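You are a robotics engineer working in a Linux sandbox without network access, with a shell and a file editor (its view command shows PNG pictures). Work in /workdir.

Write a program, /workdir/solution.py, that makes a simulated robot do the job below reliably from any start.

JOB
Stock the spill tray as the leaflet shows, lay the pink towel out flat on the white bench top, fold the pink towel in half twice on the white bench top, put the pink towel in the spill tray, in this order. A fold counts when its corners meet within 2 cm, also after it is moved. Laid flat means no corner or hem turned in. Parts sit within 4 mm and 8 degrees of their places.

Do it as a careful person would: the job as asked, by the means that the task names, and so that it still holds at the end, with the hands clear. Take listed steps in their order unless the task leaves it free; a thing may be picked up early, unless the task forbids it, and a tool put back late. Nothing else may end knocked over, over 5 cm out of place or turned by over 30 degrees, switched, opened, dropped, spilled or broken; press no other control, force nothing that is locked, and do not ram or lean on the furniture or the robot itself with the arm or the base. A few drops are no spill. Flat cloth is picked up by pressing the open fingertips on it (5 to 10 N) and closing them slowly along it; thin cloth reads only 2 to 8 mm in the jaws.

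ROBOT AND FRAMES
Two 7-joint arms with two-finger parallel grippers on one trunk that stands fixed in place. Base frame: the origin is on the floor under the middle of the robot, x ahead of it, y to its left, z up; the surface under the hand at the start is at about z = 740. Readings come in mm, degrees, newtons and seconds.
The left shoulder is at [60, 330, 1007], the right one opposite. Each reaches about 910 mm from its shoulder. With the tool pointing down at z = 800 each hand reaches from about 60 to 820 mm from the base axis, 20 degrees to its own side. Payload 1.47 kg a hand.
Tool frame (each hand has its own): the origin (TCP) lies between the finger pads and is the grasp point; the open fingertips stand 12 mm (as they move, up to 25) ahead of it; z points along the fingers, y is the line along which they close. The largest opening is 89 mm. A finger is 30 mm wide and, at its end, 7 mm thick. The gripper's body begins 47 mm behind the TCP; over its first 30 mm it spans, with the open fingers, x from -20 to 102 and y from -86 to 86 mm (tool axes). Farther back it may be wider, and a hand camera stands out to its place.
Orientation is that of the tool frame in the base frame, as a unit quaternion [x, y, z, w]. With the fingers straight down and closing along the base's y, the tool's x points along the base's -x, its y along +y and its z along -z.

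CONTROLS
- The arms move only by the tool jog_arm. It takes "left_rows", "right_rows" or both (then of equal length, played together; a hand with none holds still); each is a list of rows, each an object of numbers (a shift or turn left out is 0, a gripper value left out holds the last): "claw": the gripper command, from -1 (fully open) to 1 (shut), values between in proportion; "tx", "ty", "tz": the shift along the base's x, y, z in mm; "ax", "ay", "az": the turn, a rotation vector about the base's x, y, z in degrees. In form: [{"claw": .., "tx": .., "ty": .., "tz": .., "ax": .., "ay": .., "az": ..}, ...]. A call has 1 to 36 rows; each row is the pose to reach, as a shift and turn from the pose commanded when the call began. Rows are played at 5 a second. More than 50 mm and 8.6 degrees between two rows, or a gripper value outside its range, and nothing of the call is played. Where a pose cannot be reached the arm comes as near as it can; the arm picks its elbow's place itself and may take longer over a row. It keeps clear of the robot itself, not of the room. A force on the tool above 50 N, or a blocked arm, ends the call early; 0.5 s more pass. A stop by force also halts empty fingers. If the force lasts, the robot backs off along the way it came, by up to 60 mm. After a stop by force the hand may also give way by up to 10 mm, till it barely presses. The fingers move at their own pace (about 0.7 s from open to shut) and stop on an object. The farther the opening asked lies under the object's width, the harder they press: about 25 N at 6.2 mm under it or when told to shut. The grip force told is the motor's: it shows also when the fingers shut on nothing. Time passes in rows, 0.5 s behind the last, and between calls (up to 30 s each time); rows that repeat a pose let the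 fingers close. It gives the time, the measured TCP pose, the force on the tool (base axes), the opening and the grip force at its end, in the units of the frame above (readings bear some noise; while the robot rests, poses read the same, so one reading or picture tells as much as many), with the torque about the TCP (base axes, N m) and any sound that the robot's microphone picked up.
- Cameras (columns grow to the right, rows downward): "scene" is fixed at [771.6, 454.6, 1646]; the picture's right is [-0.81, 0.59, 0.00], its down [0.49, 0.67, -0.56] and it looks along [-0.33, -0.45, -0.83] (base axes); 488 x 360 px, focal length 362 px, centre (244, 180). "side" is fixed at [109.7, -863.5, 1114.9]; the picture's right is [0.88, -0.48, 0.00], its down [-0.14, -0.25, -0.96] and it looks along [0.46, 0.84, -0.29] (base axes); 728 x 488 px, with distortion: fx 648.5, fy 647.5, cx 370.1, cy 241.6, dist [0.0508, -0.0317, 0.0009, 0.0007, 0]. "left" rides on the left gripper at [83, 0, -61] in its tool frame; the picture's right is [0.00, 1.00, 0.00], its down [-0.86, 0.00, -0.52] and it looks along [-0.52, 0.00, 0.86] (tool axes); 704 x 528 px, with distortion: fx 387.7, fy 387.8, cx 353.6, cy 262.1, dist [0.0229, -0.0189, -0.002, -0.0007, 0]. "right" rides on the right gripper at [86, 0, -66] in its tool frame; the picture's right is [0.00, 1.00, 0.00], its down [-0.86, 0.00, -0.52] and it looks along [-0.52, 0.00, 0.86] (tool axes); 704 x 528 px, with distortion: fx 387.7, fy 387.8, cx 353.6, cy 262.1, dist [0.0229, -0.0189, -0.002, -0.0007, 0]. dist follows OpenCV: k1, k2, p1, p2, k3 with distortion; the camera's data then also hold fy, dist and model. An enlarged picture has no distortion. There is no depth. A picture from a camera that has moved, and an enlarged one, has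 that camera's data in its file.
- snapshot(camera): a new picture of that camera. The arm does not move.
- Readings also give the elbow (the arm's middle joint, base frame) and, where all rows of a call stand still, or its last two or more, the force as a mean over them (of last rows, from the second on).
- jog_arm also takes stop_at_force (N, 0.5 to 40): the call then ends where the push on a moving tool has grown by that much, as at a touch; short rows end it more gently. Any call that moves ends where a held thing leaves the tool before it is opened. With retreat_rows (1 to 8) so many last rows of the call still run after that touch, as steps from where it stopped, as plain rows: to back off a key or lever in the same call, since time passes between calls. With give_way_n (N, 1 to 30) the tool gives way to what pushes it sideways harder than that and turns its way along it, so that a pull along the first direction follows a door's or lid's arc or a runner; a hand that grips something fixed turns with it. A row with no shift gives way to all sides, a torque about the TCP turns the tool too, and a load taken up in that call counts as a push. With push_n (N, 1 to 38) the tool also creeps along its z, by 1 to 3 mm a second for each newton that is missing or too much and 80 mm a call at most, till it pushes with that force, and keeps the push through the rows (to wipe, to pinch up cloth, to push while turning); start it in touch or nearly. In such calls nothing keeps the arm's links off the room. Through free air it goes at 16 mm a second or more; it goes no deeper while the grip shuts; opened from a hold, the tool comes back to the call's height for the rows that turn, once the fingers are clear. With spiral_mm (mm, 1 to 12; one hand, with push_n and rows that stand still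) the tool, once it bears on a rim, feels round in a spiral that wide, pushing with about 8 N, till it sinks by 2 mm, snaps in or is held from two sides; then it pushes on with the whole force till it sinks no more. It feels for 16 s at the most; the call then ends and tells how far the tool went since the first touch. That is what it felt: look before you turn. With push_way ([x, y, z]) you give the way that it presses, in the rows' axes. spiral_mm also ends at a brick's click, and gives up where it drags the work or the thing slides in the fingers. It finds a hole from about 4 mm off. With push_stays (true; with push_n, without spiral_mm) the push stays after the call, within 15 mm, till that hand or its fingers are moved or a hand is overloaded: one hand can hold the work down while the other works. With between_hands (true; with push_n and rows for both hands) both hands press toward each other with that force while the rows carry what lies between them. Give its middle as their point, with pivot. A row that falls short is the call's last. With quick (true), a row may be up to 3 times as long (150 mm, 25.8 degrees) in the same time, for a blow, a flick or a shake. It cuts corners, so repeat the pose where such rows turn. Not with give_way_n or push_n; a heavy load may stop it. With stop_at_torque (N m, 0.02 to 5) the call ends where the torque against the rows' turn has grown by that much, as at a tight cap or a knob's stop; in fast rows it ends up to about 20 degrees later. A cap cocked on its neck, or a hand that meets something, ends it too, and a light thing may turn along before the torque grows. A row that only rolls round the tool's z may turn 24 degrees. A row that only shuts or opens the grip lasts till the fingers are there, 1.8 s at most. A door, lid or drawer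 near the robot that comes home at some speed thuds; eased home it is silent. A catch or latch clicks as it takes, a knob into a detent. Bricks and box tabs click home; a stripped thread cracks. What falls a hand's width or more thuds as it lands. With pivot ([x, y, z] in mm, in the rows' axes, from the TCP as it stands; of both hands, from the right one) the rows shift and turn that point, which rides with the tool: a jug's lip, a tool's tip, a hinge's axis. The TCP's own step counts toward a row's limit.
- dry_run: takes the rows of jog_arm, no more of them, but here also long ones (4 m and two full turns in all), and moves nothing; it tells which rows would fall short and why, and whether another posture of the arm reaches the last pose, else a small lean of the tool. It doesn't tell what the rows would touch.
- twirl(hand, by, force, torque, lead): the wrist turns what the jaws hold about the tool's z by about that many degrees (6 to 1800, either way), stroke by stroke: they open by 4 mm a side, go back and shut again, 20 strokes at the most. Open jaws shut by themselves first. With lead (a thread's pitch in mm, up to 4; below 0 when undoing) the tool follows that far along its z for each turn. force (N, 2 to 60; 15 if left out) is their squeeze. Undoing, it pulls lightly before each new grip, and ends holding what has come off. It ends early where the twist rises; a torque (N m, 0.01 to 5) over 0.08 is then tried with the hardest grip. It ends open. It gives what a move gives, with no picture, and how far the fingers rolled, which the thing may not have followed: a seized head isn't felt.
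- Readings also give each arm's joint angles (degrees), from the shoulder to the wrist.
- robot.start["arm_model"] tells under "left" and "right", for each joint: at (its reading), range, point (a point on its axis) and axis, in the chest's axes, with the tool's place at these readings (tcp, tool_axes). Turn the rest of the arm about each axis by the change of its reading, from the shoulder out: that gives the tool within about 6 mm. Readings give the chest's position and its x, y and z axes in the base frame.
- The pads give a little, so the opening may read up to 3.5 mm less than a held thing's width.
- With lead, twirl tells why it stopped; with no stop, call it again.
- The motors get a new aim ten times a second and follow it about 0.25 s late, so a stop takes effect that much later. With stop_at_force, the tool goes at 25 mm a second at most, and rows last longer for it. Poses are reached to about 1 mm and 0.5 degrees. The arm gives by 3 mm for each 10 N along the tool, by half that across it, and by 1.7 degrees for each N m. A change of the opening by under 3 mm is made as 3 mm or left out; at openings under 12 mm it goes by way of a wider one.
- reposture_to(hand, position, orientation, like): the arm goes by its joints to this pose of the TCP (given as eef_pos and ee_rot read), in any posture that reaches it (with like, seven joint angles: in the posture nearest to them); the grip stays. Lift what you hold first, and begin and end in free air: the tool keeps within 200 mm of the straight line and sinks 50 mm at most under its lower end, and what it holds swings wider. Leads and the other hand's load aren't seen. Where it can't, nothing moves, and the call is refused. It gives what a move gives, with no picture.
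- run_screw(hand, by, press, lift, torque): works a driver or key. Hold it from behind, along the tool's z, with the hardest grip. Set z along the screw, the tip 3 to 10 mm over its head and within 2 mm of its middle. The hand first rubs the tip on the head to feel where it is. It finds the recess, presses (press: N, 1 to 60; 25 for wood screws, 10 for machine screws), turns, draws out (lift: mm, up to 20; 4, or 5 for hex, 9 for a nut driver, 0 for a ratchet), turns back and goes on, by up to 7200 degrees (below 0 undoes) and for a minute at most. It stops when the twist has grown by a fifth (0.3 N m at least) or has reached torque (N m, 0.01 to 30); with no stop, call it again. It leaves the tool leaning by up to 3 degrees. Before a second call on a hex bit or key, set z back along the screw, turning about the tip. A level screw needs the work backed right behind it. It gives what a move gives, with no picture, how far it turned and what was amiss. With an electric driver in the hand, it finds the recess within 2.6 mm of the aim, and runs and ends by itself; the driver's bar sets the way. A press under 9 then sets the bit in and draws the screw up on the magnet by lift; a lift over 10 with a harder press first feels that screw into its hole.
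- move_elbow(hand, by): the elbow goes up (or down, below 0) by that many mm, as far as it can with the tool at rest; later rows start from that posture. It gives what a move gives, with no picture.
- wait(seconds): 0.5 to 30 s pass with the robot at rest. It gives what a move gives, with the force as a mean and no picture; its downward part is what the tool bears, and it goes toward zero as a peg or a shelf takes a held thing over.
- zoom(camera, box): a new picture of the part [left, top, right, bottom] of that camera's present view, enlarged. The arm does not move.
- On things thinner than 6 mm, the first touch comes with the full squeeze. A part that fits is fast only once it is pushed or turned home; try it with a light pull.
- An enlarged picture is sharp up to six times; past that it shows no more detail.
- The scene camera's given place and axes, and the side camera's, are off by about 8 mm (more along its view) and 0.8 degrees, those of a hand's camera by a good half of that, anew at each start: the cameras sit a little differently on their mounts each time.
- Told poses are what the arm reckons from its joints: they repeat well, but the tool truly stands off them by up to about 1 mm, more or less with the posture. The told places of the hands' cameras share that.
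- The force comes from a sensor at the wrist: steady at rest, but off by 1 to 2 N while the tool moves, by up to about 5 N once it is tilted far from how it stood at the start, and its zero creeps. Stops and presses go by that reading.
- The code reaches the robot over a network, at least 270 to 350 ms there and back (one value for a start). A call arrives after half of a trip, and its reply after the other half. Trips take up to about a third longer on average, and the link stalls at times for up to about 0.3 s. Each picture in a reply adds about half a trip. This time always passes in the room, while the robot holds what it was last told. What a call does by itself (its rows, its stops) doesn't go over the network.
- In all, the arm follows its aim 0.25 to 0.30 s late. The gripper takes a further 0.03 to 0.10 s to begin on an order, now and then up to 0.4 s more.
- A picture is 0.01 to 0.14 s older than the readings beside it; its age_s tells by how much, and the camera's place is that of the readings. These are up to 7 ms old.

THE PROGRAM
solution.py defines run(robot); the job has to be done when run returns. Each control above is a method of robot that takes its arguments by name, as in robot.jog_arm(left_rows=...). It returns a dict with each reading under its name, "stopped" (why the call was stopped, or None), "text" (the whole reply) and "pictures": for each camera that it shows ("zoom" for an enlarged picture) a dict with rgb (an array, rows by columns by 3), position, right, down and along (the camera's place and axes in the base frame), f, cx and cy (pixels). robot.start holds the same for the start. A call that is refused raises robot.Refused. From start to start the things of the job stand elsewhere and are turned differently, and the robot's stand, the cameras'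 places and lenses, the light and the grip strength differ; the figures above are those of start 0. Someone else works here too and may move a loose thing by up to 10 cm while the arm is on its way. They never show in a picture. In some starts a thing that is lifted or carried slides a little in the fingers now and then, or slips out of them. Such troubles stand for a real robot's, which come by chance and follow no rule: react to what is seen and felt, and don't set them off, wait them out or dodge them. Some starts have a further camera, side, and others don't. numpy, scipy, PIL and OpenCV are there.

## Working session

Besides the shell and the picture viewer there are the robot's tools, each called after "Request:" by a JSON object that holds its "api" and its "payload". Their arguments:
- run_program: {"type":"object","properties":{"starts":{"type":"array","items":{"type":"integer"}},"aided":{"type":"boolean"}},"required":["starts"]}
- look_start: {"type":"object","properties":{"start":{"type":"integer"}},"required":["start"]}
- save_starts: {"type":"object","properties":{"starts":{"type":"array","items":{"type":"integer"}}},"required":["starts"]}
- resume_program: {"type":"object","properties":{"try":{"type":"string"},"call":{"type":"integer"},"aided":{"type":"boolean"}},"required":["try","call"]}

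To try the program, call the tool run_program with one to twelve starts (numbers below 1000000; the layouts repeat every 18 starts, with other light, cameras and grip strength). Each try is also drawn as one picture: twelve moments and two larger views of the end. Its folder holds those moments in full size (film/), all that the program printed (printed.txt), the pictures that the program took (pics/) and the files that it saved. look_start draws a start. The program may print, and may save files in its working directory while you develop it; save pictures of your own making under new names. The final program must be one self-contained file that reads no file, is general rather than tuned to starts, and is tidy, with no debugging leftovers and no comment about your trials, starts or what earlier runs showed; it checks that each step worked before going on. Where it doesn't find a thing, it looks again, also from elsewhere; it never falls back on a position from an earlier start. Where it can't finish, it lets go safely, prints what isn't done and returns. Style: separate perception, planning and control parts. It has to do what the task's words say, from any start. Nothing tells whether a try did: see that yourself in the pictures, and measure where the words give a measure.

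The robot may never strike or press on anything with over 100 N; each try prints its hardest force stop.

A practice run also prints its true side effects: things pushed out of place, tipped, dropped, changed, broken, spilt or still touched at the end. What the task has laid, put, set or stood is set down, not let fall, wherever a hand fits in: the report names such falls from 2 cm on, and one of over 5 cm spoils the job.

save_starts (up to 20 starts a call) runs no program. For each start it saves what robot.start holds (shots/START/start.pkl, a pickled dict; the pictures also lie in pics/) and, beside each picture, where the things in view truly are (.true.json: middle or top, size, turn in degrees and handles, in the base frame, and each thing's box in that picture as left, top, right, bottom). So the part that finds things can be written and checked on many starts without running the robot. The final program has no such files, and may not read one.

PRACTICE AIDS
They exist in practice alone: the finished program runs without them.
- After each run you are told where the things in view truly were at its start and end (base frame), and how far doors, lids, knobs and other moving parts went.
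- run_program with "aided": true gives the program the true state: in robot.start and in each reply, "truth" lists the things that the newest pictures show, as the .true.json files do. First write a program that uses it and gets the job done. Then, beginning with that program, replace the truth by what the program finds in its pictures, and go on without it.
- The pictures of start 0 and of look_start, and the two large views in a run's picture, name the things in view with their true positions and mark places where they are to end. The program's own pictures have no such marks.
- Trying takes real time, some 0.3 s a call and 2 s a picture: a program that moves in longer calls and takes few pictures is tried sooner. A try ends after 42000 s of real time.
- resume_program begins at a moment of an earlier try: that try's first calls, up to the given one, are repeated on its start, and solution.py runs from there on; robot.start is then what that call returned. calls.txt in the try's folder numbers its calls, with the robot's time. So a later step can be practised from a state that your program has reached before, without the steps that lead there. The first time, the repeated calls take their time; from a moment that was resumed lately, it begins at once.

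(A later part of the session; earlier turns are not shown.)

View /workdir/view/a.png

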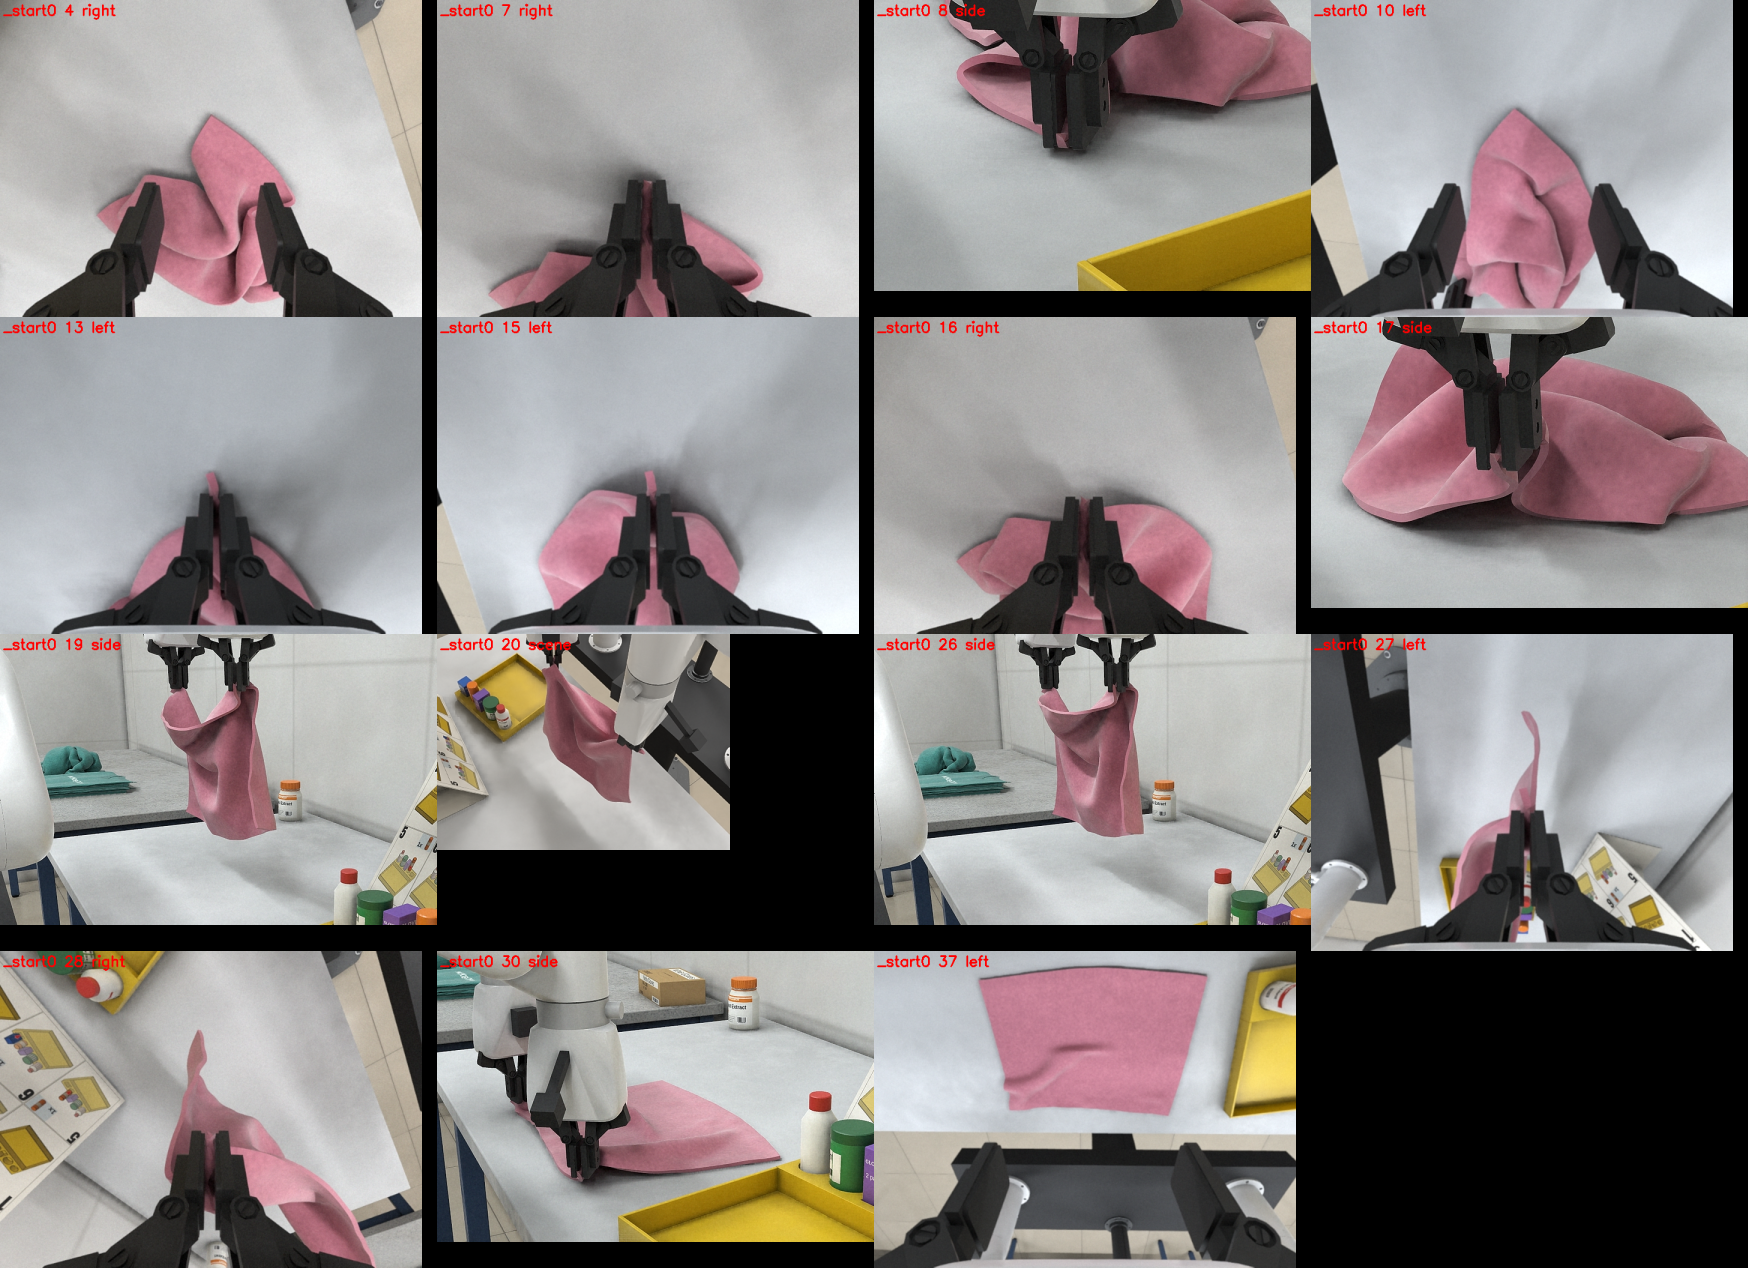

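```bash
cd /workdir; ls; ls src dev runs; wc -l src/*.py dev/*.py; cat dev/build.sh
```

```text
__pycache__
dev
pics
runs
shots
solution.py
src
start0
view
dev:
build.sh
common.py
m2.py
m3.py
montage.py
show.py
t1.py
t2.py
t3.py
t4.py
t5.py
t6.py
t7.py
x_e1.py
x_gather.py
x_spy.py
x_stock.py
x_tw.py

runs:
002_start0
003_start0
003_start4
003_start8
004_start0
004_start8
005_start0
005_start1
005_start2
005_start3
005_start4
005_start5
006_start0

src:
a_geometry.py
b_things.py
c_percept.py
d_percept2.py
h_plan.py
m_control.py
p_bench.py
q_stock.py
  198 src/a_geometry.py
   97 src/b_things.py
  214 src/c_percept.py
  160 src/d_percept2.py
  205 src/h_plan.py
  115 src/m_control.py
  134 src/p_bench.py
  123 src/q_stock.py
   16 dev/common.py
    9 dev/m2.py
    8 dev/m3.py
   18 dev/montage.py
   12 dev/show.py
   13 dev/t1.py
   26 dev/t2.py
   37 dev/t3.py
   17 dev/t4.py
   26 dev/t5.py
   14 dev/t6.py
   13 dev/t7.py
   31 dev/x_e1.py
   39 dev/x_gather.py
   25 dev/x_spy.py
   21 dev/x_stock.py
   22 dev/x_tw.py
 1593 total
#!/bin/bash
# usage: build.sh [extra dev files]
cd /workdir; cat src/*.py "$@" > solution.py; python3 -m py_compile solution.py && wc -l solution.py
```

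```bash
cd /workdir; cat src/a_geometry.py src/b_things.py src/c_percept.py
```

```text
"""Stock the spill tray, spread the pink towel, fold it twice and put it in the tray.

Parts: geometry, perception, planning, control, and the job that ties them together.
Units are mm, degrees and newtons, in the robot's base frame.
"""
import itertools
from dataclasses import dataclass, field, replace

import cv2
import numpy as np
from scipy import ndimage
from scipy.optimize import least_squares, minimize
from scipy.spatial import ConvexHull
from scipy.spatial.transform import Rotation

# ======================================================================================
# Geometry
# ======================================================================================

BENCH_Z = 740.0
HANDS = ("left", "right")
SIDE = {"left": 1.0, "right": -1.0}
OTHER = {"left": "right", "right": "left"}
FINGERS_DOWN = np.diag([-1.0, 1.0, -1.0])
UP = np.array([0.0, 0.0, 1.0])


class Trouble(Exception):
    """A step could not be done."""


def heading(degrees):
    return np.array([np.cos(np.radians(degrees)), np.sin(np.radians(degrees))])


def bearing(vector):
    return float(np.degrees(np.arctan2(vector[1], vector[0])))


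def wrap(angle, period=360.0):
    return (angle + period / 2) % period - period / 2


def norm(vector):
    return float(np.linalg.norm(vector))


def unit(vector):
    return np.asarray(vector, float) / max(norm(vector), 1e-9)


def across(vector):
    return np.array([-vector[1], vector[0]])


def turn2(degrees):
    c, s = heading(degrees)
    return np.array([[c, -s], [s, c]])


def turn3(rotvec_degrees):
    return Rotation.from_rotvec(np.radians(rotvec_degrees)).as_matrix()


def at_height(xy, z):
    """Plane points, one or many, raised to the height z."""
    xy = np.asarray(xy, float)[..., :2]
    return np.concatenate([xy, np.broadcast_to(np.asarray(z, float)[..., None], xy.shape[:-1] + (1,))], -1)


def rectangle(size, centre=(0.0, 0.0)):
    return np.array([[-1, -1], [1, -1], [1, 1], [-1, 1]]) * np.asarray(size, float) / 2 + centre


def circle(diameter, centre=(0.0, 0.0), count=32):
    return heading(np.arange(count) * 360.0 / count).T * diameter / 2 + centre


def outside_by(polygon, points):
    """Signed distance of plane points from a convex, anticlockwise polygon (below 0 inside)."""
    points = np.atleast_2d(points)[:, :2]
    edges = np.roll(polygon, -1, 0) - polygon
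    offsets = points[:, None] - polygon[None]
    share = np.clip((offsets * edges).sum(-1) / np.maximum((edges ** 2).sum(-1), 1e-9), 0, 1)
    distance = np.linalg.norm(offsets - share[..., None] * edges, axis=-1).min(1)
    inside = (edges[:, 0] * offsets[..., 1] - edges[:, 1] * offsets[..., 0] >= 0).all(1)
    return np.where(inside, -distance, distance)


@dataclass(frozen=True)
class Place:
    """Where a thing stands on the bench."""
    xy: np.ndarray
    yaw: float = 0.0

    def to_base(self, local):
        local = np.asarray(local, float)
        return np.concatenate([local[..., :2] @ turn2(self.yaw).T + self.xy, local[..., 2:]], -1)

    def to_local(self, points):
        points = np.asarray(points, float)
        return np.concatenate([(points[..., :2] - self.xy) @ turn2(self.yaw), points[..., 2:]], -1)


@dataclass(frozen=True)
class Pose:
    """A hand's pose.

    yaw is the way its camera faces, counted without wrapping as the wrist winds up; lean is
    the level direction that the fingers are swung toward, its length being the angle.
    """
    pos: np.ndarray
    yaw: float
    lean: np.ndarray = field(default_factory=lambda: np.zeros(2))

    @property
    def axes(self):
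        return turn3([self.lean[1], -self.lean[0], 0.0]) @ turn3(self.yaw * UP) @ FINGERS_DOWN

    @staticmethod
    def from_axes(pos, axes, near_yaw):
        fingers = axes[:, 2]
        lean = unit(fingers[:2]) * np.degrees(np.arctan2(norm(fingers[:2]), -fingers[2]))
        yaw = bearing(-(turn3([-lean[1], lean[0], 0.0]) @ axes)[:, 0])
        return Pose(np.array(pos, float), near_yaw + wrap(yaw - near_yaw), lean)

    def shifted(self, shift):
        return replace(self, pos=self.pos + np.append(shift, [0.0] * (3 - len(shift))))

    def at_z(self, z):
        return replace(self, pos=at_height(self.pos, z))

    def toward(self, other, share):
        return Pose(self.pos + share * (other.pos - self.pos), self.yaw + share * (other.yaw - self.yaw),
                    self.lean + share * (other.lean - self.lean))

    def to_base(self, local):
        return np.asarray(local, float) @ self.axes.T + self.pos

    def to_local(self, points):
        return (np.asarray(points, float) - self.pos) @ self.axes


class View:
    """A picture with its camera model. mount is the camera's error: a turn and a shift in its own axes."""

    def __init__(self, picture, mount=None, hand_pose=None, opening=None):
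        self.rgb = np.ascontiguousarray(picture["rgb"], np.uint8)
        self.hand_pose, self.opening = hand_pose, opening
        self.told_axes = Rotation.from_matrix(
            np.array([picture["right"], picture["down"], picture["along"]], float).T).as_matrix()
        self.told_position = np.array(picture["position"], float)
        self.matrix = np.array([[picture["f"], 0, picture["cx"] - 0.5],
                                [0, picture.get("fy", picture["f"]), picture["cy"] - 0.5], [0, 0, 1.0]])
        self.distortion = np.array(picture.get("dist", np.zeros(5)), float)
        self.set_mount(np.zeros(6) if mount is None else mount)

    def set_mount(self, mount):
        self.mount = np.array(mount, float)
        self.axes = self.told_axes @ turn3(mount[:3])
        self.position = self.told_position + self.told_axes @ mount[3:]

    def project(self, points):
        """Pixels of base points; points behind or far beside the camera land far outside the picture."""
        local = (np.asarray(points, float) - self.position) @ self.axes
        depth = np.maximum(local[..., 2], 1e-3)
        x, y = np.clip(local[..., 0] / depth, -20, 20), np.clip(local[..., 1] / depth, -20, 20)
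        k1, k2, p1, p2, k3 = self.distortion
        r2 = np.minimum(x * x + y * y, 2.0)
        radial = 1 + r2 * (k1 + r2 * (k2 + r2 * k3))
        u = x * radial + 2 * p1 * x * y + p2 * (r2 + 2 * x * x)
        v = y * radial + 2 * p2 * x * y + p1 * (r2 + 2 * y * y)
        return np.stack([u, v], -1) * np.diag(self.matrix)[:2] + self.matrix[:2, 2]

    def rays(self, pixels):
        pixels = np.asarray(pixels, float)
        flat = cv2.undistortPoints(pixels.reshape(-1, 1, 2), self.matrix, self.distortion).reshape(pixels.shape)
        return at_height(flat, 1.0) @ self.axes.T

    def on_level(self, pixels, z):
        """Where the rays through these pixels meet the height z."""
        rays = self.rays(pixels)
        return self.position + rays * ((z - self.position[2]) / np.minimum(rays[..., 2:], -1e-6))

    def shows(self, pixels, margin=2.0):
        rows, columns = self.rgb.shape[:2]
        return ((pixels[..., 0] >= margin) & (pixels[..., 0] <= columns - 1 - margin)
                & (pixels[..., 1] >= margin) & (pixels[..., 1] <= rows - 1 - margin))

    def pixel_size(self, point):
        """Millimetres that one pixel covers at this point."""
        return float((np.asarray(point) - self.position) @ self.axes[:, 2]) / self.matrix[0, 0]


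def sample(image, pixels):
    """Image values between pixels, for an array of pixel places of shape (a, b, 2)."""
    return cv2.remap(image, pixels.astype(np.float32), None, cv2.INTER_LINEAR, borderMode=cv2.BORDER_CONSTANT)


# ======================================================================================
# The things of the job
# ======================================================================================

@dataclass(frozen=True)
class Tint:
    hue: float
    spread: float
    least_saturation: float


YELLOW = Tint(46, 9, 0.42)
PINK = Tint(345, 13, 0.19)


@dataclass(frozen=True)
class Item:
    """A part of the kit: a cylinder (one size) or a box (two), and its pocket along the tray's rack."""
    name: str
    tint: Tint
    size: tuple
    height: float
    pocket_x: float
    grip_height: float
    tinted_size: tuple
    tinted_from: float = 0.0

    @property
    def is_round(self):
        return len(self.size) == 1

    @property
    def radius(self):
        return self.size[0] / 2 if self.is_round else norm(self.size) / 2


def cross_section(size, centre=(0.0, 0.0)):
    return circle(size[0], centre) if len(size) == 1 else rectangle(size, centre)


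# In the order of the leaflet's steps.
KIT = (
    Item("disinfectant bottle", Tint(3, 8, 0.45), (40,), 112, -96.0, 72, (24,), 96),
    Item("absorbent shaker", Tint(136, 18, 0.22), (48,), 90, -41.0, 68, (48.6,)),
    Item("glove pack", Tint(265, 18, 0.22), (28, 46), 85, 8.5, 66, (28, 46)),
    Item("waste bag roll", Tint(23, 9, 0.42), (32,), 95, 51.0, 70, (32,)),
    Item("wipe pack", Tint(220, 14, 0.33), (36, 36), 75, 97.0, 58, (36, 36)),
)

TRAY_SIZE = (250.0, 270.0)
TRAY_TOP = BENCH_Z + 32.0
TRAY_FLOOR = BENCH_Z + 4.0
POCKET_Y = 98.5
POCKET_PLAY = 3.0
WELL_CENTRE = (0.0, -34.5)
WELL_SIZE = (240.0, 191.0)


def pocket_outline(item):
    return cross_section([side + POCKET_PLAY for side in item.size], (item.pocket_x, POCKET_Y))


LEAFLET_FOOT = (420.0, 193.0)
LEAFLET_BOARD = 300.0
LEAFLET_SLOPE = 62.0
LEAFLET_PICTURES = [(along, up) for along in (-152.0, -51.0, 50.0, 151.0) for up in (55.0, 186.0)]


def on_leaflet(spots):
    """Points of the leaflet's board, given along it and up it, in the leaflet's own frame."""
    spots = np.asarray(spots, float)
    run, rise = heading(LEAFLET_SLOPE)
    return np.stack([spots[:, 0], spots[:, 1] * run - LEAFLET_FOOT[1] / 2, BENCH_Z + spots[:, 1] * rise], -1)


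def leaflet_solid():
    board = on_leaflet(rectangle((LEAFLET_FOOT[0], LEAFLET_BOARD), (0, LEAFLET_BOARD / 2)))
    return np.vstack([board, at_height(rectangle(LEAFLET_FOOT), BENCH_Z)])


def prism(outline, low, high):
    return np.vstack([at_height(outline, low), at_height(outline, high)])


def fingertip_lead(opening):
    """How far the fingertips stand ahead of the TCP; they advance as the fingers close."""
    return float(np.interp(opening, [0, 20, 40, 60, 75, 89], [25, 24.7, 23, 19.8, 16.3, 12]))


def finger_solids(opening):
    """The pads and knuckles of both fingers, as convex solids in the tool frame."""
    half, lead = opening / 2, fingertip_lead(opening)
    parts = [((-15, 15), (half, half + 7), (lead - 62, lead)), ((-8, 8), (half + 7, half + 15), (lead - 62, lead - 7)),
             ((-17, 17), (half + 3, half + 36), (-80, lead - 43)), ((-17, 17), (0, 86), (-85, -62))]
    return [np.array(list(itertools.product(*part)), float) * [1, side, 1] for part in parts for side in (-1, 1)]


# ======================================================================================
# Perception: colours and edges
# ======================================================================================

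def colours(view):
    """The picture without its colour cast, as smoothed RGB and HSV arrays."""
    if not hasattr(view, "balanced"):
        rgb = view.rgb.astype(np.float32)
        some = rgb[::4, ::4].reshape(-1, 3)
        top = some.max(1)
        greys = some[(top - some.min(1) < 0.16 * top) & (top > 110) & (top < 250)]
        if len(greys) > 200:
            rgb /= np.median(greys / greys.mean(1, keepdims=True), 0)
        view.balanced = cv2.GaussianBlur(rgb, (0, 0), 0.8)
        view.hsv = cv2.cvtColor(view.balanced / 255, cv2.COLOR_RGB2HSV)
    return view.balanced, view.hsv


def tint_mask(view, tint):
    hue, saturation, value = cv2.split(colours(view)[1])
    return (np.abs(wrap(hue - tint.hue)) < tint.spread) & (saturation > tint.least_saturation) & (value > 0.14)


def tint_strength(view, tint):
    """How much of this hue each pixel holds; 0 for all greys."""
    weights = np.cos(np.radians(tint.hue - np.array([0.0, 120.0, 240.0]))) * 2 / 3
    return colours(view)[0] @ weights.astype(np.float32)


def brightness(view):
    return colours(view)[0] @ np.array([0.45, 0.45, 0.1], np.float32)


def hull_of(points):
    return cv2.convexHull(np.asarray(points, np.float32))[:, 0].astype(float)


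def area_of(outline):
    return float(cv2.contourArea(np.asarray(outline, np.float32)))


def silhouette(view, solid):
    return hull_of(view.project(solid))


def covered_by(view, solids, grow=0):
    """The pixels that these convex solids cover."""
    mask = np.zeros(view.rgb.shape[:2], np.uint8)
    for solid in solids:
        if ((solid - view.position) @ view.axes[:, 2]).min() > 0:
            cv2.fillConvexPoly(mask, np.round(silhouette(view, solid)).astype(np.int32), 1)
    return cv2.dilate(mask, np.ones((2 * grow + 1,) * 2)) > 0


def finger_mask(view):
    """The pixels that a hand's own fingers cover."""
    if not hasattr(view, "fingers"):
        solids = [] if view.hand_pose is None else map(view.hand_pose.to_base, finger_solids(view.opening))
        view.fingers = covered_by(view, solids, 5)
    return view.fingers


def along_outline(outline, spacing):
    """Evenly spaced points on a closed outline, with the way that it runs at each."""
    points, ways = [], []
    for first, second in zip(outline, np.roll(outline, -1, 0)):
        count = max(int(norm(second - first) / spacing), 1)
        points.append(first + np.outer((np.arange(count) + 0.5) / count, second - first))
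        ways.append(np.tile(unit(second - first), (count, 1)))
    return np.concatenate(points), np.concatenate(ways)


def find_edges(image, pixels, normals, reach, least_step):
    """How far along each normal the nearest strong edge lies, and whether there is one.

    In an image of one channel an edge is a fall; in a colour image it is any change.
    """
    steps = np.arange(-reach - 1.0, reach + 1.01, 0.5)
    profile = sample(image, pixels[:, None] + steps[None, :, None] * normals[:, None])
    fall = profile[:, :-4] - profile[:, 4:]
    if fall.ndim == 3:
        fall = np.linalg.norm(fall, axis=2)
    best = np.argmax(fall * (1 - 0.3 * (steps[2:-2] / reach) ** 2), 1)
    inner = np.clip(best, 1, fall.shape[1] - 2)
    before, peak, after = (fall[np.arange(len(fall)), inner + k] for k in (-1, 0, 1))
    fine = np.clip((before - after) / np.minimum(2 * (before - 2 * peak + after), -1e-6), -1, 1)
    return steps[2:-2][inner] + 0.5 * fine, (best == inner) & (peak > least_step)


def clear_pixels(view, pixels, margin, hidden=False):
    rows, columns = view.rgb.shape[:2]
    at = np.clip(np.round(pixels).astype(int), 0, [columns - 1, rows - 1])
    return view.shows(pixels, margin) & ~(finger_mask(view) | hidden)[at[:, 1], at[:, 0]]


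class LevelMap:
    """A grid of square cells on a level plane, for seeing pictures from straight above."""

    def __init__(self, low, high, cell):
        self.low, self.cell = np.array(low, float), cell
        xs, ys = (np.arange(low[k], high[k], cell) for k in (0, 1))
        self.points = np.stack(np.meshgrid(xs, ys), -1)

    def to_xy(self, cells):
        return self.low + np.asarray(cells, float) * self.cell

    def to_cells(self, xy):
        return (np.asarray(xy, float)[..., :2] - self.low) / self.cell

    def resample(self, view, image, z):
        return sample(image.astype(np.float32), view.project(at_height(self.points, z)))

    def visible(self, view, z):
        return self.resample(view, ~finger_mask(view), z) > 0.99

    def fill(self, outline):
        mask = np.zeros(self.points.shape[:2], np.uint8)
        cv2.fillPoly(mask, [np.round(self.to_cells(outline) * 16).astype(np.int32)], 1, shift=4)
        return mask > 0


# ======================================================================================
# Perception: the tray, and the cameras' mounts
# ======================================================================================

def tray_templates(yaw, cell):
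    """What the tray looks like from above: where it is yellow, and where its rack is light or dark."""
    grid = LevelMap((-208, -208), (208 + cell, 208 + cell), cell)
    place = Place(np.zeros(2), yaw)
    body = grid.fill(place.to_base(rectangle(TRAY_SIZE)))
    around = grid.fill(place.to_base(rectangle(np.add(TRAY_SIZE, 60)))) & ~body
    rack = grid.fill(place.to_base(rectangle((TRAY_SIZE[0], 70), (0, POCKET_Y))))
    pockets = np.any([grid.fill(place.to_base(pocket_outline(item))) for item in KIT], 0)
    yellow = body / body.sum() - 0.7 * around / around.sum()
    shade = (rack & ~pockets) / (rack & ~pockets).sum() - pockets / pockets.sum()
    return yellow.astype(np.float32), shade.astype(np.float32)


def spot_tray(view, near=None):
    """The tray's rough place in one picture, or None."""
    cell = 4.0
    grid = (LevelMap((0, -950), (1150, 600), cell) if near is None
            else LevelMap(near.xy - 350, near.xy + 350, cell))
    mask = tint_mask(view, YELLOW)
    if mask.sum() < 500:
        return None
    light = np.clip(brightness(view) / np.percentile(brightness(view)[mask], 75), 0, 1) * mask
    seen = grid.visible(view, TRAY_TOP)
    yellow = np.where(seen, grid.resample(view, mask, TRAY_TOP), 0.4).astype(np.float32)
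    shade = np.where(seen, grid.resample(view, light, TRAY_TOP), 0.6).astype(np.float32)
    best = (-np.inf, None)
    for yaw in np.arange(0, 360, 4.0) if near is None else near.yaw + np.arange(-48, 49, 3.0):
        scores = sum(cv2.matchTemplate(image, template, cv2.TM_CCORR)
                     for image, template in zip((yellow, shade), tray_templates(yaw, cell)))
        _, score, _, at = cv2.minMaxLoc(scores)
        if score > best[0]:
            best = (score, Place(grid.to_xy(at) + 208, wrap(yaw)))
    return best[1] if best[0] > 0.6 else None


def tray_edges(view, tray, reach, hiding):
    """The tray's edges near their expected places: points of its model, their pixels and their normals."""
    eye = tray.to_local(view.position)
    rim, rim_ways = along_outline(rectangle(TRAY_SIZE), 6.0)
    outward = -across(rim_ways.T).T
    facing = ((eye[:2] - rim) * outward).sum(1) > 0
    groups = [(at_height(rim, np.where(facing, BENCH_Z, TRAY_TOP)), rim_ways, outward,
               tint_strength(view, YELLOW), 12.0)]
    points, ways = map(np.concatenate, zip(*(along_outline(pocket_outline(item), 4.0) for item in KIT)))
    groups.append((at_height(points, TRAY_TOP), ways, across(ways.T).T, brightness(view), 10.0))
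    hidden = covered_by(view, hiding, int(reach) + 2)
    found = []
    for points, ways, sides, image, least_step in groups:
        pixels, ahead, aside = (view.project(tray.to_base(points + at_height(shift, 0.0)))
                                for shift in (0 * ways, ways, sides))
        normals = across((ahead - pixels).T).T
        normals *= (np.sign(((aside - pixels) * normals).sum(1)) / np.linalg.norm(normals, axis=1))[:, None]
        offsets, good = find_edges(image, pixels, normals, reach, least_step)
        good &= clear_pixels(view, pixels, reach + 2, hidden)
        found.append(np.hstack([points, pixels + offsets[:, None] * normals, normals])[good])
    found = np.concatenate(found)
    return found[:, :3], found[:, 3:5], found[:, 5:]


def fit_tray(views, tray, free_place=True, free_mount=False, hiding=()):
    """Fit the tray's place, the camera's mount, or both, to the edges in one camera's pictures.

    Returns the place, the mount and how many edge points agree with them in the poorest picture.
    """
    mount = views[0].mount
    free = np.array([free_place] * 3 + [free_mount] * 6)
    values = np.concatenate([tray.xy, [tray.yaw], mount])
    doubt = np.array([np.inf] * 3 + [0.6] * 3 + [5.0] * 3)

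    def misses(chosen, edges):
        values[free] = chosen
        result = []
        for view, (points, pixels, normals) in zip(views, edges):
            view.set_mount(values[3:])
            result.append(((view.project(Place(values[:2], values[2]).to_base(points)) - pixels) * normals).sum(1))
        return result

    for reach_mm in (14.0, 9.0, 5.0, 2.5, 2.0):
        place = Place(values[:2].copy(), values[2])
        edges = [tray_edges(view, place, max(reach_mm / view.pixel_size(at_height(place.xy, TRAY_TOP)), 2.0), hiding)
                 for view in views]
        if sum(len(points) for points, _, _ in edges) < 30:
            return tray, mount, 0
        fit = least_squares(lambda chosen: np.concatenate(misses(chosen, edges) + [chosen / doubt[free]]),
                            values[free], loss="cauchy", f_scale=reach_mm / 4)
        left_over = misses(fit.x, edges)
    return Place(values[:2].copy(), values[2]), values[3:].copy(), min((np.abs(m) < 1.2).sum() for m in left_over)
```

```bash
cd /workdir; cat src/d_percept2.py src/h_plan.py
```

```text
# ======================================================================================
# Perception: the leaflet, the bench's edge and the items
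# ======================================================================================

def tray_solid(tray, grow=0.0):
    return tray.to_base(prism(rectangle(np.add(TRAY_SIZE, 2 * grow)), BENCH_Z, TRAY_TOP))


def spot_leaflet(views, tray):
    """The leaflet's place, from the pattern of its eight yellow pictures, or None."""
    centres = np.array(LEAFLET_PICTURES)
    inked = (centres[:, None] + [[0, 0], [-22, -3], [22, 3], [4, 14], [-4, -14]]).reshape(-1, 2)
    blank = (centres[:, None] + [[-50.5, 0], [50.5, 0], [-50.5, 25], [50.5, -25], [0, 72], [0, -44]]).reshape(-1, 2)
    spots = on_leaflet(np.vstack([inked, blank]))
    weights = np.append(np.full(len(inked), 1 / len(inked)), np.full(len(blank), -1 / len(blank)))
    images = [cv2.blur((tint_mask(view, Tint(46, 10, 0.25)) & ~covered_by(view, [tray_solid(tray, 25)]))
                       .astype(np.float32), (3, 3)) for view in views]

    def best_of(xs, ys, yaws):
        places = np.stack(np.meshgrid(xs, ys), -1).reshape(-1, 2)
        best = (-np.inf, None)
        for yaw in yaws:
            points = Place(np.zeros(2), yaw).to_base(spots) + at_height(places, 0.0)[:, None]
            scores = sum(sample(image, view.project(points)) @ weights for view, image in zip(views, images))
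            if scores.max() > best[0]:
                best = (scores.max(), Place(places[scores.argmax()], yaw))
        return best

    _, rough = best_of(np.arange(560, 1050, 16.0), np.arange(-650, 450, 16.0), np.arange(-130, -49, 8.0))
    near = np.arange(-24, 25, 4.0)
    score, place = best_of(rough.xy[0] + near, rough.xy[1] + near, rough.yaw + np.arange(-8, 9, 2.0))
    return place if score > 0.5 else None


def spot_front_edge(views, tray):
    """The x of the bench's front edge: the first long straight edge met on the way toward the robot, or None."""
    grid = LevelMap((120, -500), (460, 420), 2.0)
    steps = []
    for view in views:
        rgb, hsv = colours(view)
        usable = ~cv2.dilate((hsv[..., 1] * hsv[..., 2] > 0.15).astype(np.uint8), np.ones((7, 7))).astype(bool)
        usable &= ~finger_mask(view) & ~covered_by(view, [tray_solid(tray, 25)])
        seen = grid.resample(view, usable, BENCH_Z) > 0.99
        flat = grid.resample(view, rgb, BENCH_Z)
        step = np.abs(flat[:, 4:] - flat[:, :-4]).max(-1)
        steps.append(np.where(seen[:, 4:] & seen[:, :-4], step, np.nan))
    steps = np.concatenate(steps)
    counts = np.isfinite(steps).sum(0)
    strength = np.array([np.nanpercentile(column, 35) if count > 100 else 0.0
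                         for column, count in zip(steps.T, counts)])
    peaks = np.flatnonzero((strength > 9) & (strength == ndimage.maximum_filter1d(strength, 9)))
    return float(grid.to_xy([peaks[-1] + 2, 0])[0]) if len(peaks) else None


def item_solid(item, tinted=False):
    """The corners of an item, or of its coloured part, in its own frame: z runs up from its foot."""
    if tinted:
        return prism(cross_section(item.tinted_size), item.tinted_from, item.height)
    return prism(cross_section(item.size), 0.0, item.height)


def standing(solid, place, foot=BENCH_Z):
    return place.to_base(solid + foot * UP)


def overlap(first, second):
    """Shared area over joint area of two convex outlines."""
    shared = cv2.intersectConvexConvex(first.astype(np.float32), second.astype(np.float32))[0]
    return max(shared, 0.0) / max(area_of(first) + area_of(second) - shared, 1e-6)


def middle_of(outline):
    moments = cv2.moments(np.asarray(outline, np.float32))
    return np.array([moments["m10"], moments["m01"]]) / max(moments["m00"], 1e-6)


def blobs(view, item):
    """Convex outlines of the patches of an item's colour; patches that a label parts are also given joined."""
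    mask = tint_mask(view, item.tint).astype(np.uint8)
    outlines = [hull_of(contour[:, 0]) for contour in cv2.findContours(mask, cv2.RETR_EXTERNAL,
                                                                      cv2.CHAIN_APPROX_SIMPLE)[0]]
    outlines = sorted((o for o in outlines if area_of(o) > 12), key=area_of, reverse=True)[:10]
    joined = [hull_of(np.vstack(pair)) for pair in itertools.combinations(outlines, 2)
              if area_of(hull_of(np.vstack(pair))) < 3.5 * sum(map(area_of, pair))]
    return outlines + joined


def spot_standing(view, item, foot=BENCH_Z):
    """Places where the item may stand upright, best first, each with how well its outline matches."""
    solid = item_solid(item, tinted=True)
    found = []
    for blob in blobs(view, item):
        level = foot + solid[:, 2].mean()
        target = view.on_level(middle_of(blob), level)[:2]
        if norm(target) > 1300:
            continue
        tries = []
        for yaw in [0.0] if item.is_round else np.arange(0.0, 180.0, 10.0):
            place = Place(target, yaw)
            drawn = view.on_level(middle_of(silhouette(view, standing(solid, place, foot))), level)[:2]
            place = Place(2 * target - drawn, yaw)
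            tries.append((overlap(silhouette(view, standing(solid, place, foot)), blob), place))
        found.append(max(tries, key=lambda entry: entry[0]))
    return sorted(found, key=lambda entry: -entry[0])


def fit_outline(view, image, solid_at, guess, doubt):
    """Fit the numbers that place a convex solid to the edges in an image of the view.

    Returns them, and the share of the solid's outline that was seen where it should be.
    """
    guess = values = np.array(guess, float)
    steps = 0.1 * np.eye(len(guess))

    def misses(numbers):
        return np.append(outside_by(silhouette(view, solid_at(numbers)), edge), (numbers - guess) / doubt)

    def slopes(numbers):
        return np.array([(misses(numbers + step) - misses(numbers - step)) / 0.2 for step in steps]).T

    for reach in (9.0, 6.0, 4.0, 2.5):
        pixels, ways = along_outline(silhouette(view, solid_at(values)), 2.0)
        normals = -across(ways.T).T
        offsets, good = find_edges(image, pixels, normals, reach, 3.0)
        good &= clear_pixels(view, pixels, reach + 2)
        if good.sum() < 12:
            return guess, 0.0
        edge = (pixels + offsets[:, None] * normals)[good]
        values = least_squares(misses, values, slopes, loss="cauchy", f_scale=reach / 4, max_nfev=15).x
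    return values, float((np.abs(misses(values)[:len(edge)]) < 1.5).sum() / len(pixels))


def fit_top(view, item, place, foot=BENCH_Z):
    """An upright item's exact place, from the edge of its top face; and the share of that edge seen."""
    def face(numbers):
        outline = cross_section(np.add(item.tinted_size, numbers[3]))
        return Place(numbers[:2], numbers[2]).to_base(at_height(outline, foot + item.height))

    image = np.dstack([tint_strength(view, item.tint), 0.4 * brightness(view)])
    values, share = fit_outline(view, image, face, [*place.xy, place.yaw, 0.0],
                                np.array([50.0, 50.0, 0.01 if item.is_round else 50.0, 1.0]))
    return Place(values[:2], values[2]), share if abs(values[3]) < 3.0 else 0.0


def spot_towel_outline(view):
    """The convex outline of the towel on the bench, if the picture shows all of it; else None."""
    contours = cv2.findContours(towel_mask(view).astype(np.uint8), cv2.RETR_EXTERNAL, cv2.CHAIN_APPROX_NONE)[0]
    if not contours:
        return None
    pixels = max(contours, key=cv2.contourArea)[:, 0].astype(float)
    outline = hull_of(view.on_level(pixels, BENCH_Z + 10)[:, :2])
    return outline if clear_pixels(view, pixels, 2).mean() > 0.97 and area_of(outline) > 100 ** 2 else None


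def towel_mask(view):
    mask = tint_mask(view, PINK).astype(np.uint8)
    return cv2.morphologyEx(cv2.morphologyEx(mask, cv2.MORPH_OPEN, np.ones((2, 2))), cv2.MORPH_CLOSE,
                            np.ones((3, 3))) > 0


# ======================================================================================
# Planning: what is where, reach and clearance
# ======================================================================================

SHOULDER = {hand: np.array([60.0, 330.0 * SIDE[hand], 1007.0]) for hand in HANDS}
ARM_SPAN = (150.0, 634.0)
WRIST_BEHIND_TCP, WRIST_OFFSET = 247.0, 76.0
CAMERA_IN_TOOL = np.array([85.0, 0.0, -63.0])
HIGH_Z = 1100.0


@dataclass
class World:
    """What is known of the things on the bench."""
    tray: Place = None
    leaflet: Place = None
    front_x: float = None
    towel: np.ndarray = None
    loose: dict = field(default_factory=dict)
    stocked: list = field(default_factory=list)

    def pocket(self, item):
        return Place(self.tray.to_base([item.pocket_x, POCKET_Y]), self.tray.yaw)

    def stocked_solids(self):
        return [standing(item_solid(item), self.pocket(item), TRAY_FLOOR) for item in self.stocked]

    def solids(self, but=(), towel=True, tray=True):
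        found = [standing(item_solid(item), place) for item, place in self.loose.items() if item not in but]
        found += self.stocked_solids() + [self.leaflet.to_base(leaflet_solid())]
        if tray:
            found.append(tray_solid(self.tray))
        if towel and self.towel is not None:
            found.append(prism(self.towel, BENCH_Z, BENCH_Z + 55))
        return found

    def could_stand_at(self, xy):
        return (xy[0] > self.front_x and min(norm(xy - SHOULDER[hand][:2]) for hand in HANDS) < 880
                and outside_by(rectangle(LEAFLET_FOOT), self.leaflet.to_local(xy))[0] > -15)


class Obstacles:
    def __init__(self, solids):
        self.faces = [np.unique(ConvexHull(solid).equations.round(4), axis=0) for solid in solids]

    def gap(self, points):
        """The least distance from these points to any obstacle, or a little less."""
        points = np.reshape(points, (-1, 3))
        return min((float((points @ f[:, :3].T + f[:, 3]).max(1).min()) for f in self.faces), default=np.inf)


def block(xs, ys, zs, spacing=15.0):
    axes = [np.linspace(low, high, int(np.ceil(abs(high - low) / spacing)) + 1) for low, high in (xs, ys, zs)]
    return np.stack(np.meshgrid(*axes), -1).reshape(-1, 3)


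def hand_points(opening):
    """Points that fill a hand, in its tool frame."""
    half = opening / 2
    parts = [block((-20, 20), (-half - 42, half + 42), (-77, -47)), block((60, 104), (-24, 24), (-85, -47)),
             block((-65, 65), (-65, 65), (-300, -90), 33.0)]
    for side in (-1, 1):
        parts.append(block((-15, 15), (side * half, side * (half + 11)), (-20, fingertip_lead(opening))))
        parts.append(block((-15, 15), (side * half, side * (half + 26)), (-47, -25)))
    return np.vstack(parts)


def in_reach(hand, pose):
    fingers = pose.axes[:, 2]
    to_shoulder = SHOULDER[hand] - (pose.pos - WRIST_BEHIND_TCP * fingers)
    along = to_shoulder @ fingers
    span = np.hypot(along, norm(to_shoulder - along * fingers) - WRIST_OFFSET)
    return ARM_SPAN[0] < span < ARM_SPAN[1]


def middle_yaw(hand, xy):
    """The yaw at which the wrist has the most play."""
    return bearing(np.asarray(xy)[:2] - SHOULDER[hand][:2]) + SIDE[hand] * 172.0


def wound(hand, xy, yaw):
    """This yaw as the wrist would count it at that place."""
    return middle_yaw(hand, xy) + wrap(yaw - middle_yaw(hand, xy))


def can_take(hand, pose):
    return in_reach(hand, pose) and abs(pose.yaw - middle_yaw(hand, pose.pos)) < 152.0


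def route(hand, start, goal, obstacles, load=None, opening=89.0, margin=18.0):
    """Waypoints from one pose to another: up, across at the lowest clear height, and down."""
    points = hand_points(opening) if load is None else np.vstack([hand_points(opening), load])
    shares = np.linspace(0, 1, int(max(norm(goal.pos - start.pos) / 15, abs(goal.yaw - start.yaw) / 8)) + 2)
    for z in np.arange(min(start.pos[2], goal.pos[2]), HIGH_Z + 60, 10.0):
        first, last = (pose.at_z(max(z, pose.pos[2])) for pose in (start, goal))
        if obstacles.gap([first.toward(last, share).to_base(points) for share in shares]) > margin:
            break
    return [drawn_in(hand, first), drawn_in(hand, last), goal]


def drawn_in(hand, pose):
    """The pose, moved level toward the shoulder until the arm reaches it."""
    way = unit((SHOULDER[hand] - pose.pos)[:2])
    for shift in np.arange(0.0, 400.0, 5.0):
        if in_reach(hand, pose.shifted(shift * way)):
            return pose.shifted(shift * way)
    return pose


def viewing(hand, point, height, yaw, aside=0.0, slant=17.0):
    """A pose whose camera is that high over the point and has it in the clear part of its picture."""
    forward = heading(yaw)
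    eye = np.asarray(point)[:2] - height * np.tan(np.radians(slant)) * forward + aside * across(forward)
    pos = at_height(eye + CAMERA_IN_TOOL[0] * forward, point[2] + height + CAMERA_IN_TOOL[2])
    return drawn_in(hand, Pose(pos, wound(hand, pos, yaw)))


def aiming(hand, pos, point, twist=0.0, slant=17.0):
    """A pose at pos that leans toward a far point, to have it in the clear part of its picture."""
    way = np.asarray(point) - pos
    lean = max(np.degrees(np.arctan2(norm(way[:2]) + 60.0, 60.0 - way[2])) - slant, 0.0)
    return drawn_in(hand, Pose(np.array(pos, float), wound(hand, pos, bearing(way) + twist), lean * unit(way[:2])))


# ======================================================================================
# Planning: moving the items
# ======================================================================================

LOOK_BACK = 115.0


@dataclass(frozen=True)
class Grasp:
    hand: str
    pose: Pose
    width: float
    cost: float

    @property
    def opening(self):
        return min(self.width + 34.0, 89.0)

    def backed_off(self, distance):
        return self.pose.shifted(-distance * self.pose.axes[:, 2])


def grasps(world, hand, item, place, leans, for_pocket=False):
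    """Ways for a hand to take an upright item, best first."""
    hard = Obstacles(world.solids(but=[item], towel=False))
    soft = Obstacles(world.solids(but=[item]))
    if item.is_round:
        sides = [(yaw, item.size[0]) for yaw in np.arange(0.0, 360.0, 15.0)]
    else:
        sides = [(place.yaw + 90 * k, item.size[(k + 1) % 2]) for k in range(4)]
        sides = [side for side in sides if not for_pocket or side[1] == item.size[1]]
    found = []
    for (yaw, width), lean in itertools.product(sides, leans):
        pose = Pose(at_height(place.xy, BENCH_Z + item.grip_height + abs(lean) / 6), wound(hand, place.xy, yaw),
                    lean * heading(yaw))
        grasp = Grasp(hand, pose, width, 0.0)
        if not all(can_take(hand, p) for p in (pose, pose.shifted(60 * UP), grasp.backed_off(LOOK_BACK))):
            continue
        swept = np.array([grasp.backed_off(d).to_base(hand_points(grasp.opening)) for d in (0, 30, 70, LOOK_BACK)])
        gap = hard.gap(swept)
        if gap > 4:
            cost = (abs(lean) + 2 * max(25 - gap, 0) + max(10 - soft.gap(swept), 0) + 10 * (lean < 0)
                    + abs(pose.yaw - middle_yaw(hand, place.xy)) / 40)
            found.append(replace(grasp, cost=cost))
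    return sorted(found, key=lambda grasp: grasp.cost)


def pocket_pose(world, item):
    """The right hand's pose with the item seated: fingers across the rack, camera where it has most room."""
    pocket = world.pocket(item)
    obstacles = Obstacles(world.solids(but=[item], towel=False, tray=False))
    options = []
    for turn in (180.0, 0.0):
        pose = Pose(at_height(pocket.xy, TRAY_FLOOR + item.grip_height), wound("right", pocket.xy, pocket.yaw + turn))
        if can_take("right", pose):
            options.append((obstacles.gap(pose.to_base(hand_points(item.size[-1] + 16))), pose))
    if not options:
        raise Trouble(f"the pocket of the {item.name} is out of reach")
    return max(options, key=lambda option: min(option[0], 7.0))[1]


def relay_poses(world, item, grasp):
    """Poses at which the held item stands free on the bench within the right hand's reach, best first."""
    others = [hull_of(solid[:, :2]) for solid in world.solids(but=[item])]
    spots = LevelMap((world.front_x + 70, -420), (720, 330), 20.0).points.reshape(-1, 2)
    room = np.min([outside_by(outline, spots) for outline in others], 0) - item.radius
    way = np.linalg.norm(spots - grasp.pose.pos[:2], axis=1)
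    obstacles = Obstacles(world.solids(but=[item], towel=False))
    points = hand_points(grasp.opening)
    for index in np.argsort(way / 12 - np.minimum(room, 75)):
        xy = spots[index]
        if room[index] < 15 or not in_reach("right", Pose(at_height(xy + 12 * unit(xy), 940.0), 0.0)):
            continue
        for turn in (0, -30, 30, -60, 60, -90, 90):
            pose = Pose(at_height(xy, grasp.pose.pos[2]), grasp.pose.yaw + turn, turn2(turn) @ grasp.pose.lean)
            if (can_take(grasp.hand, pose) and in_reach(grasp.hand, pose.shifted(100 * UP))
                    and obstacles.gap([pose.shifted(z * UP).to_base(points) for z in (0, 50, 100)]) > 12):
                yield pose
                break
```

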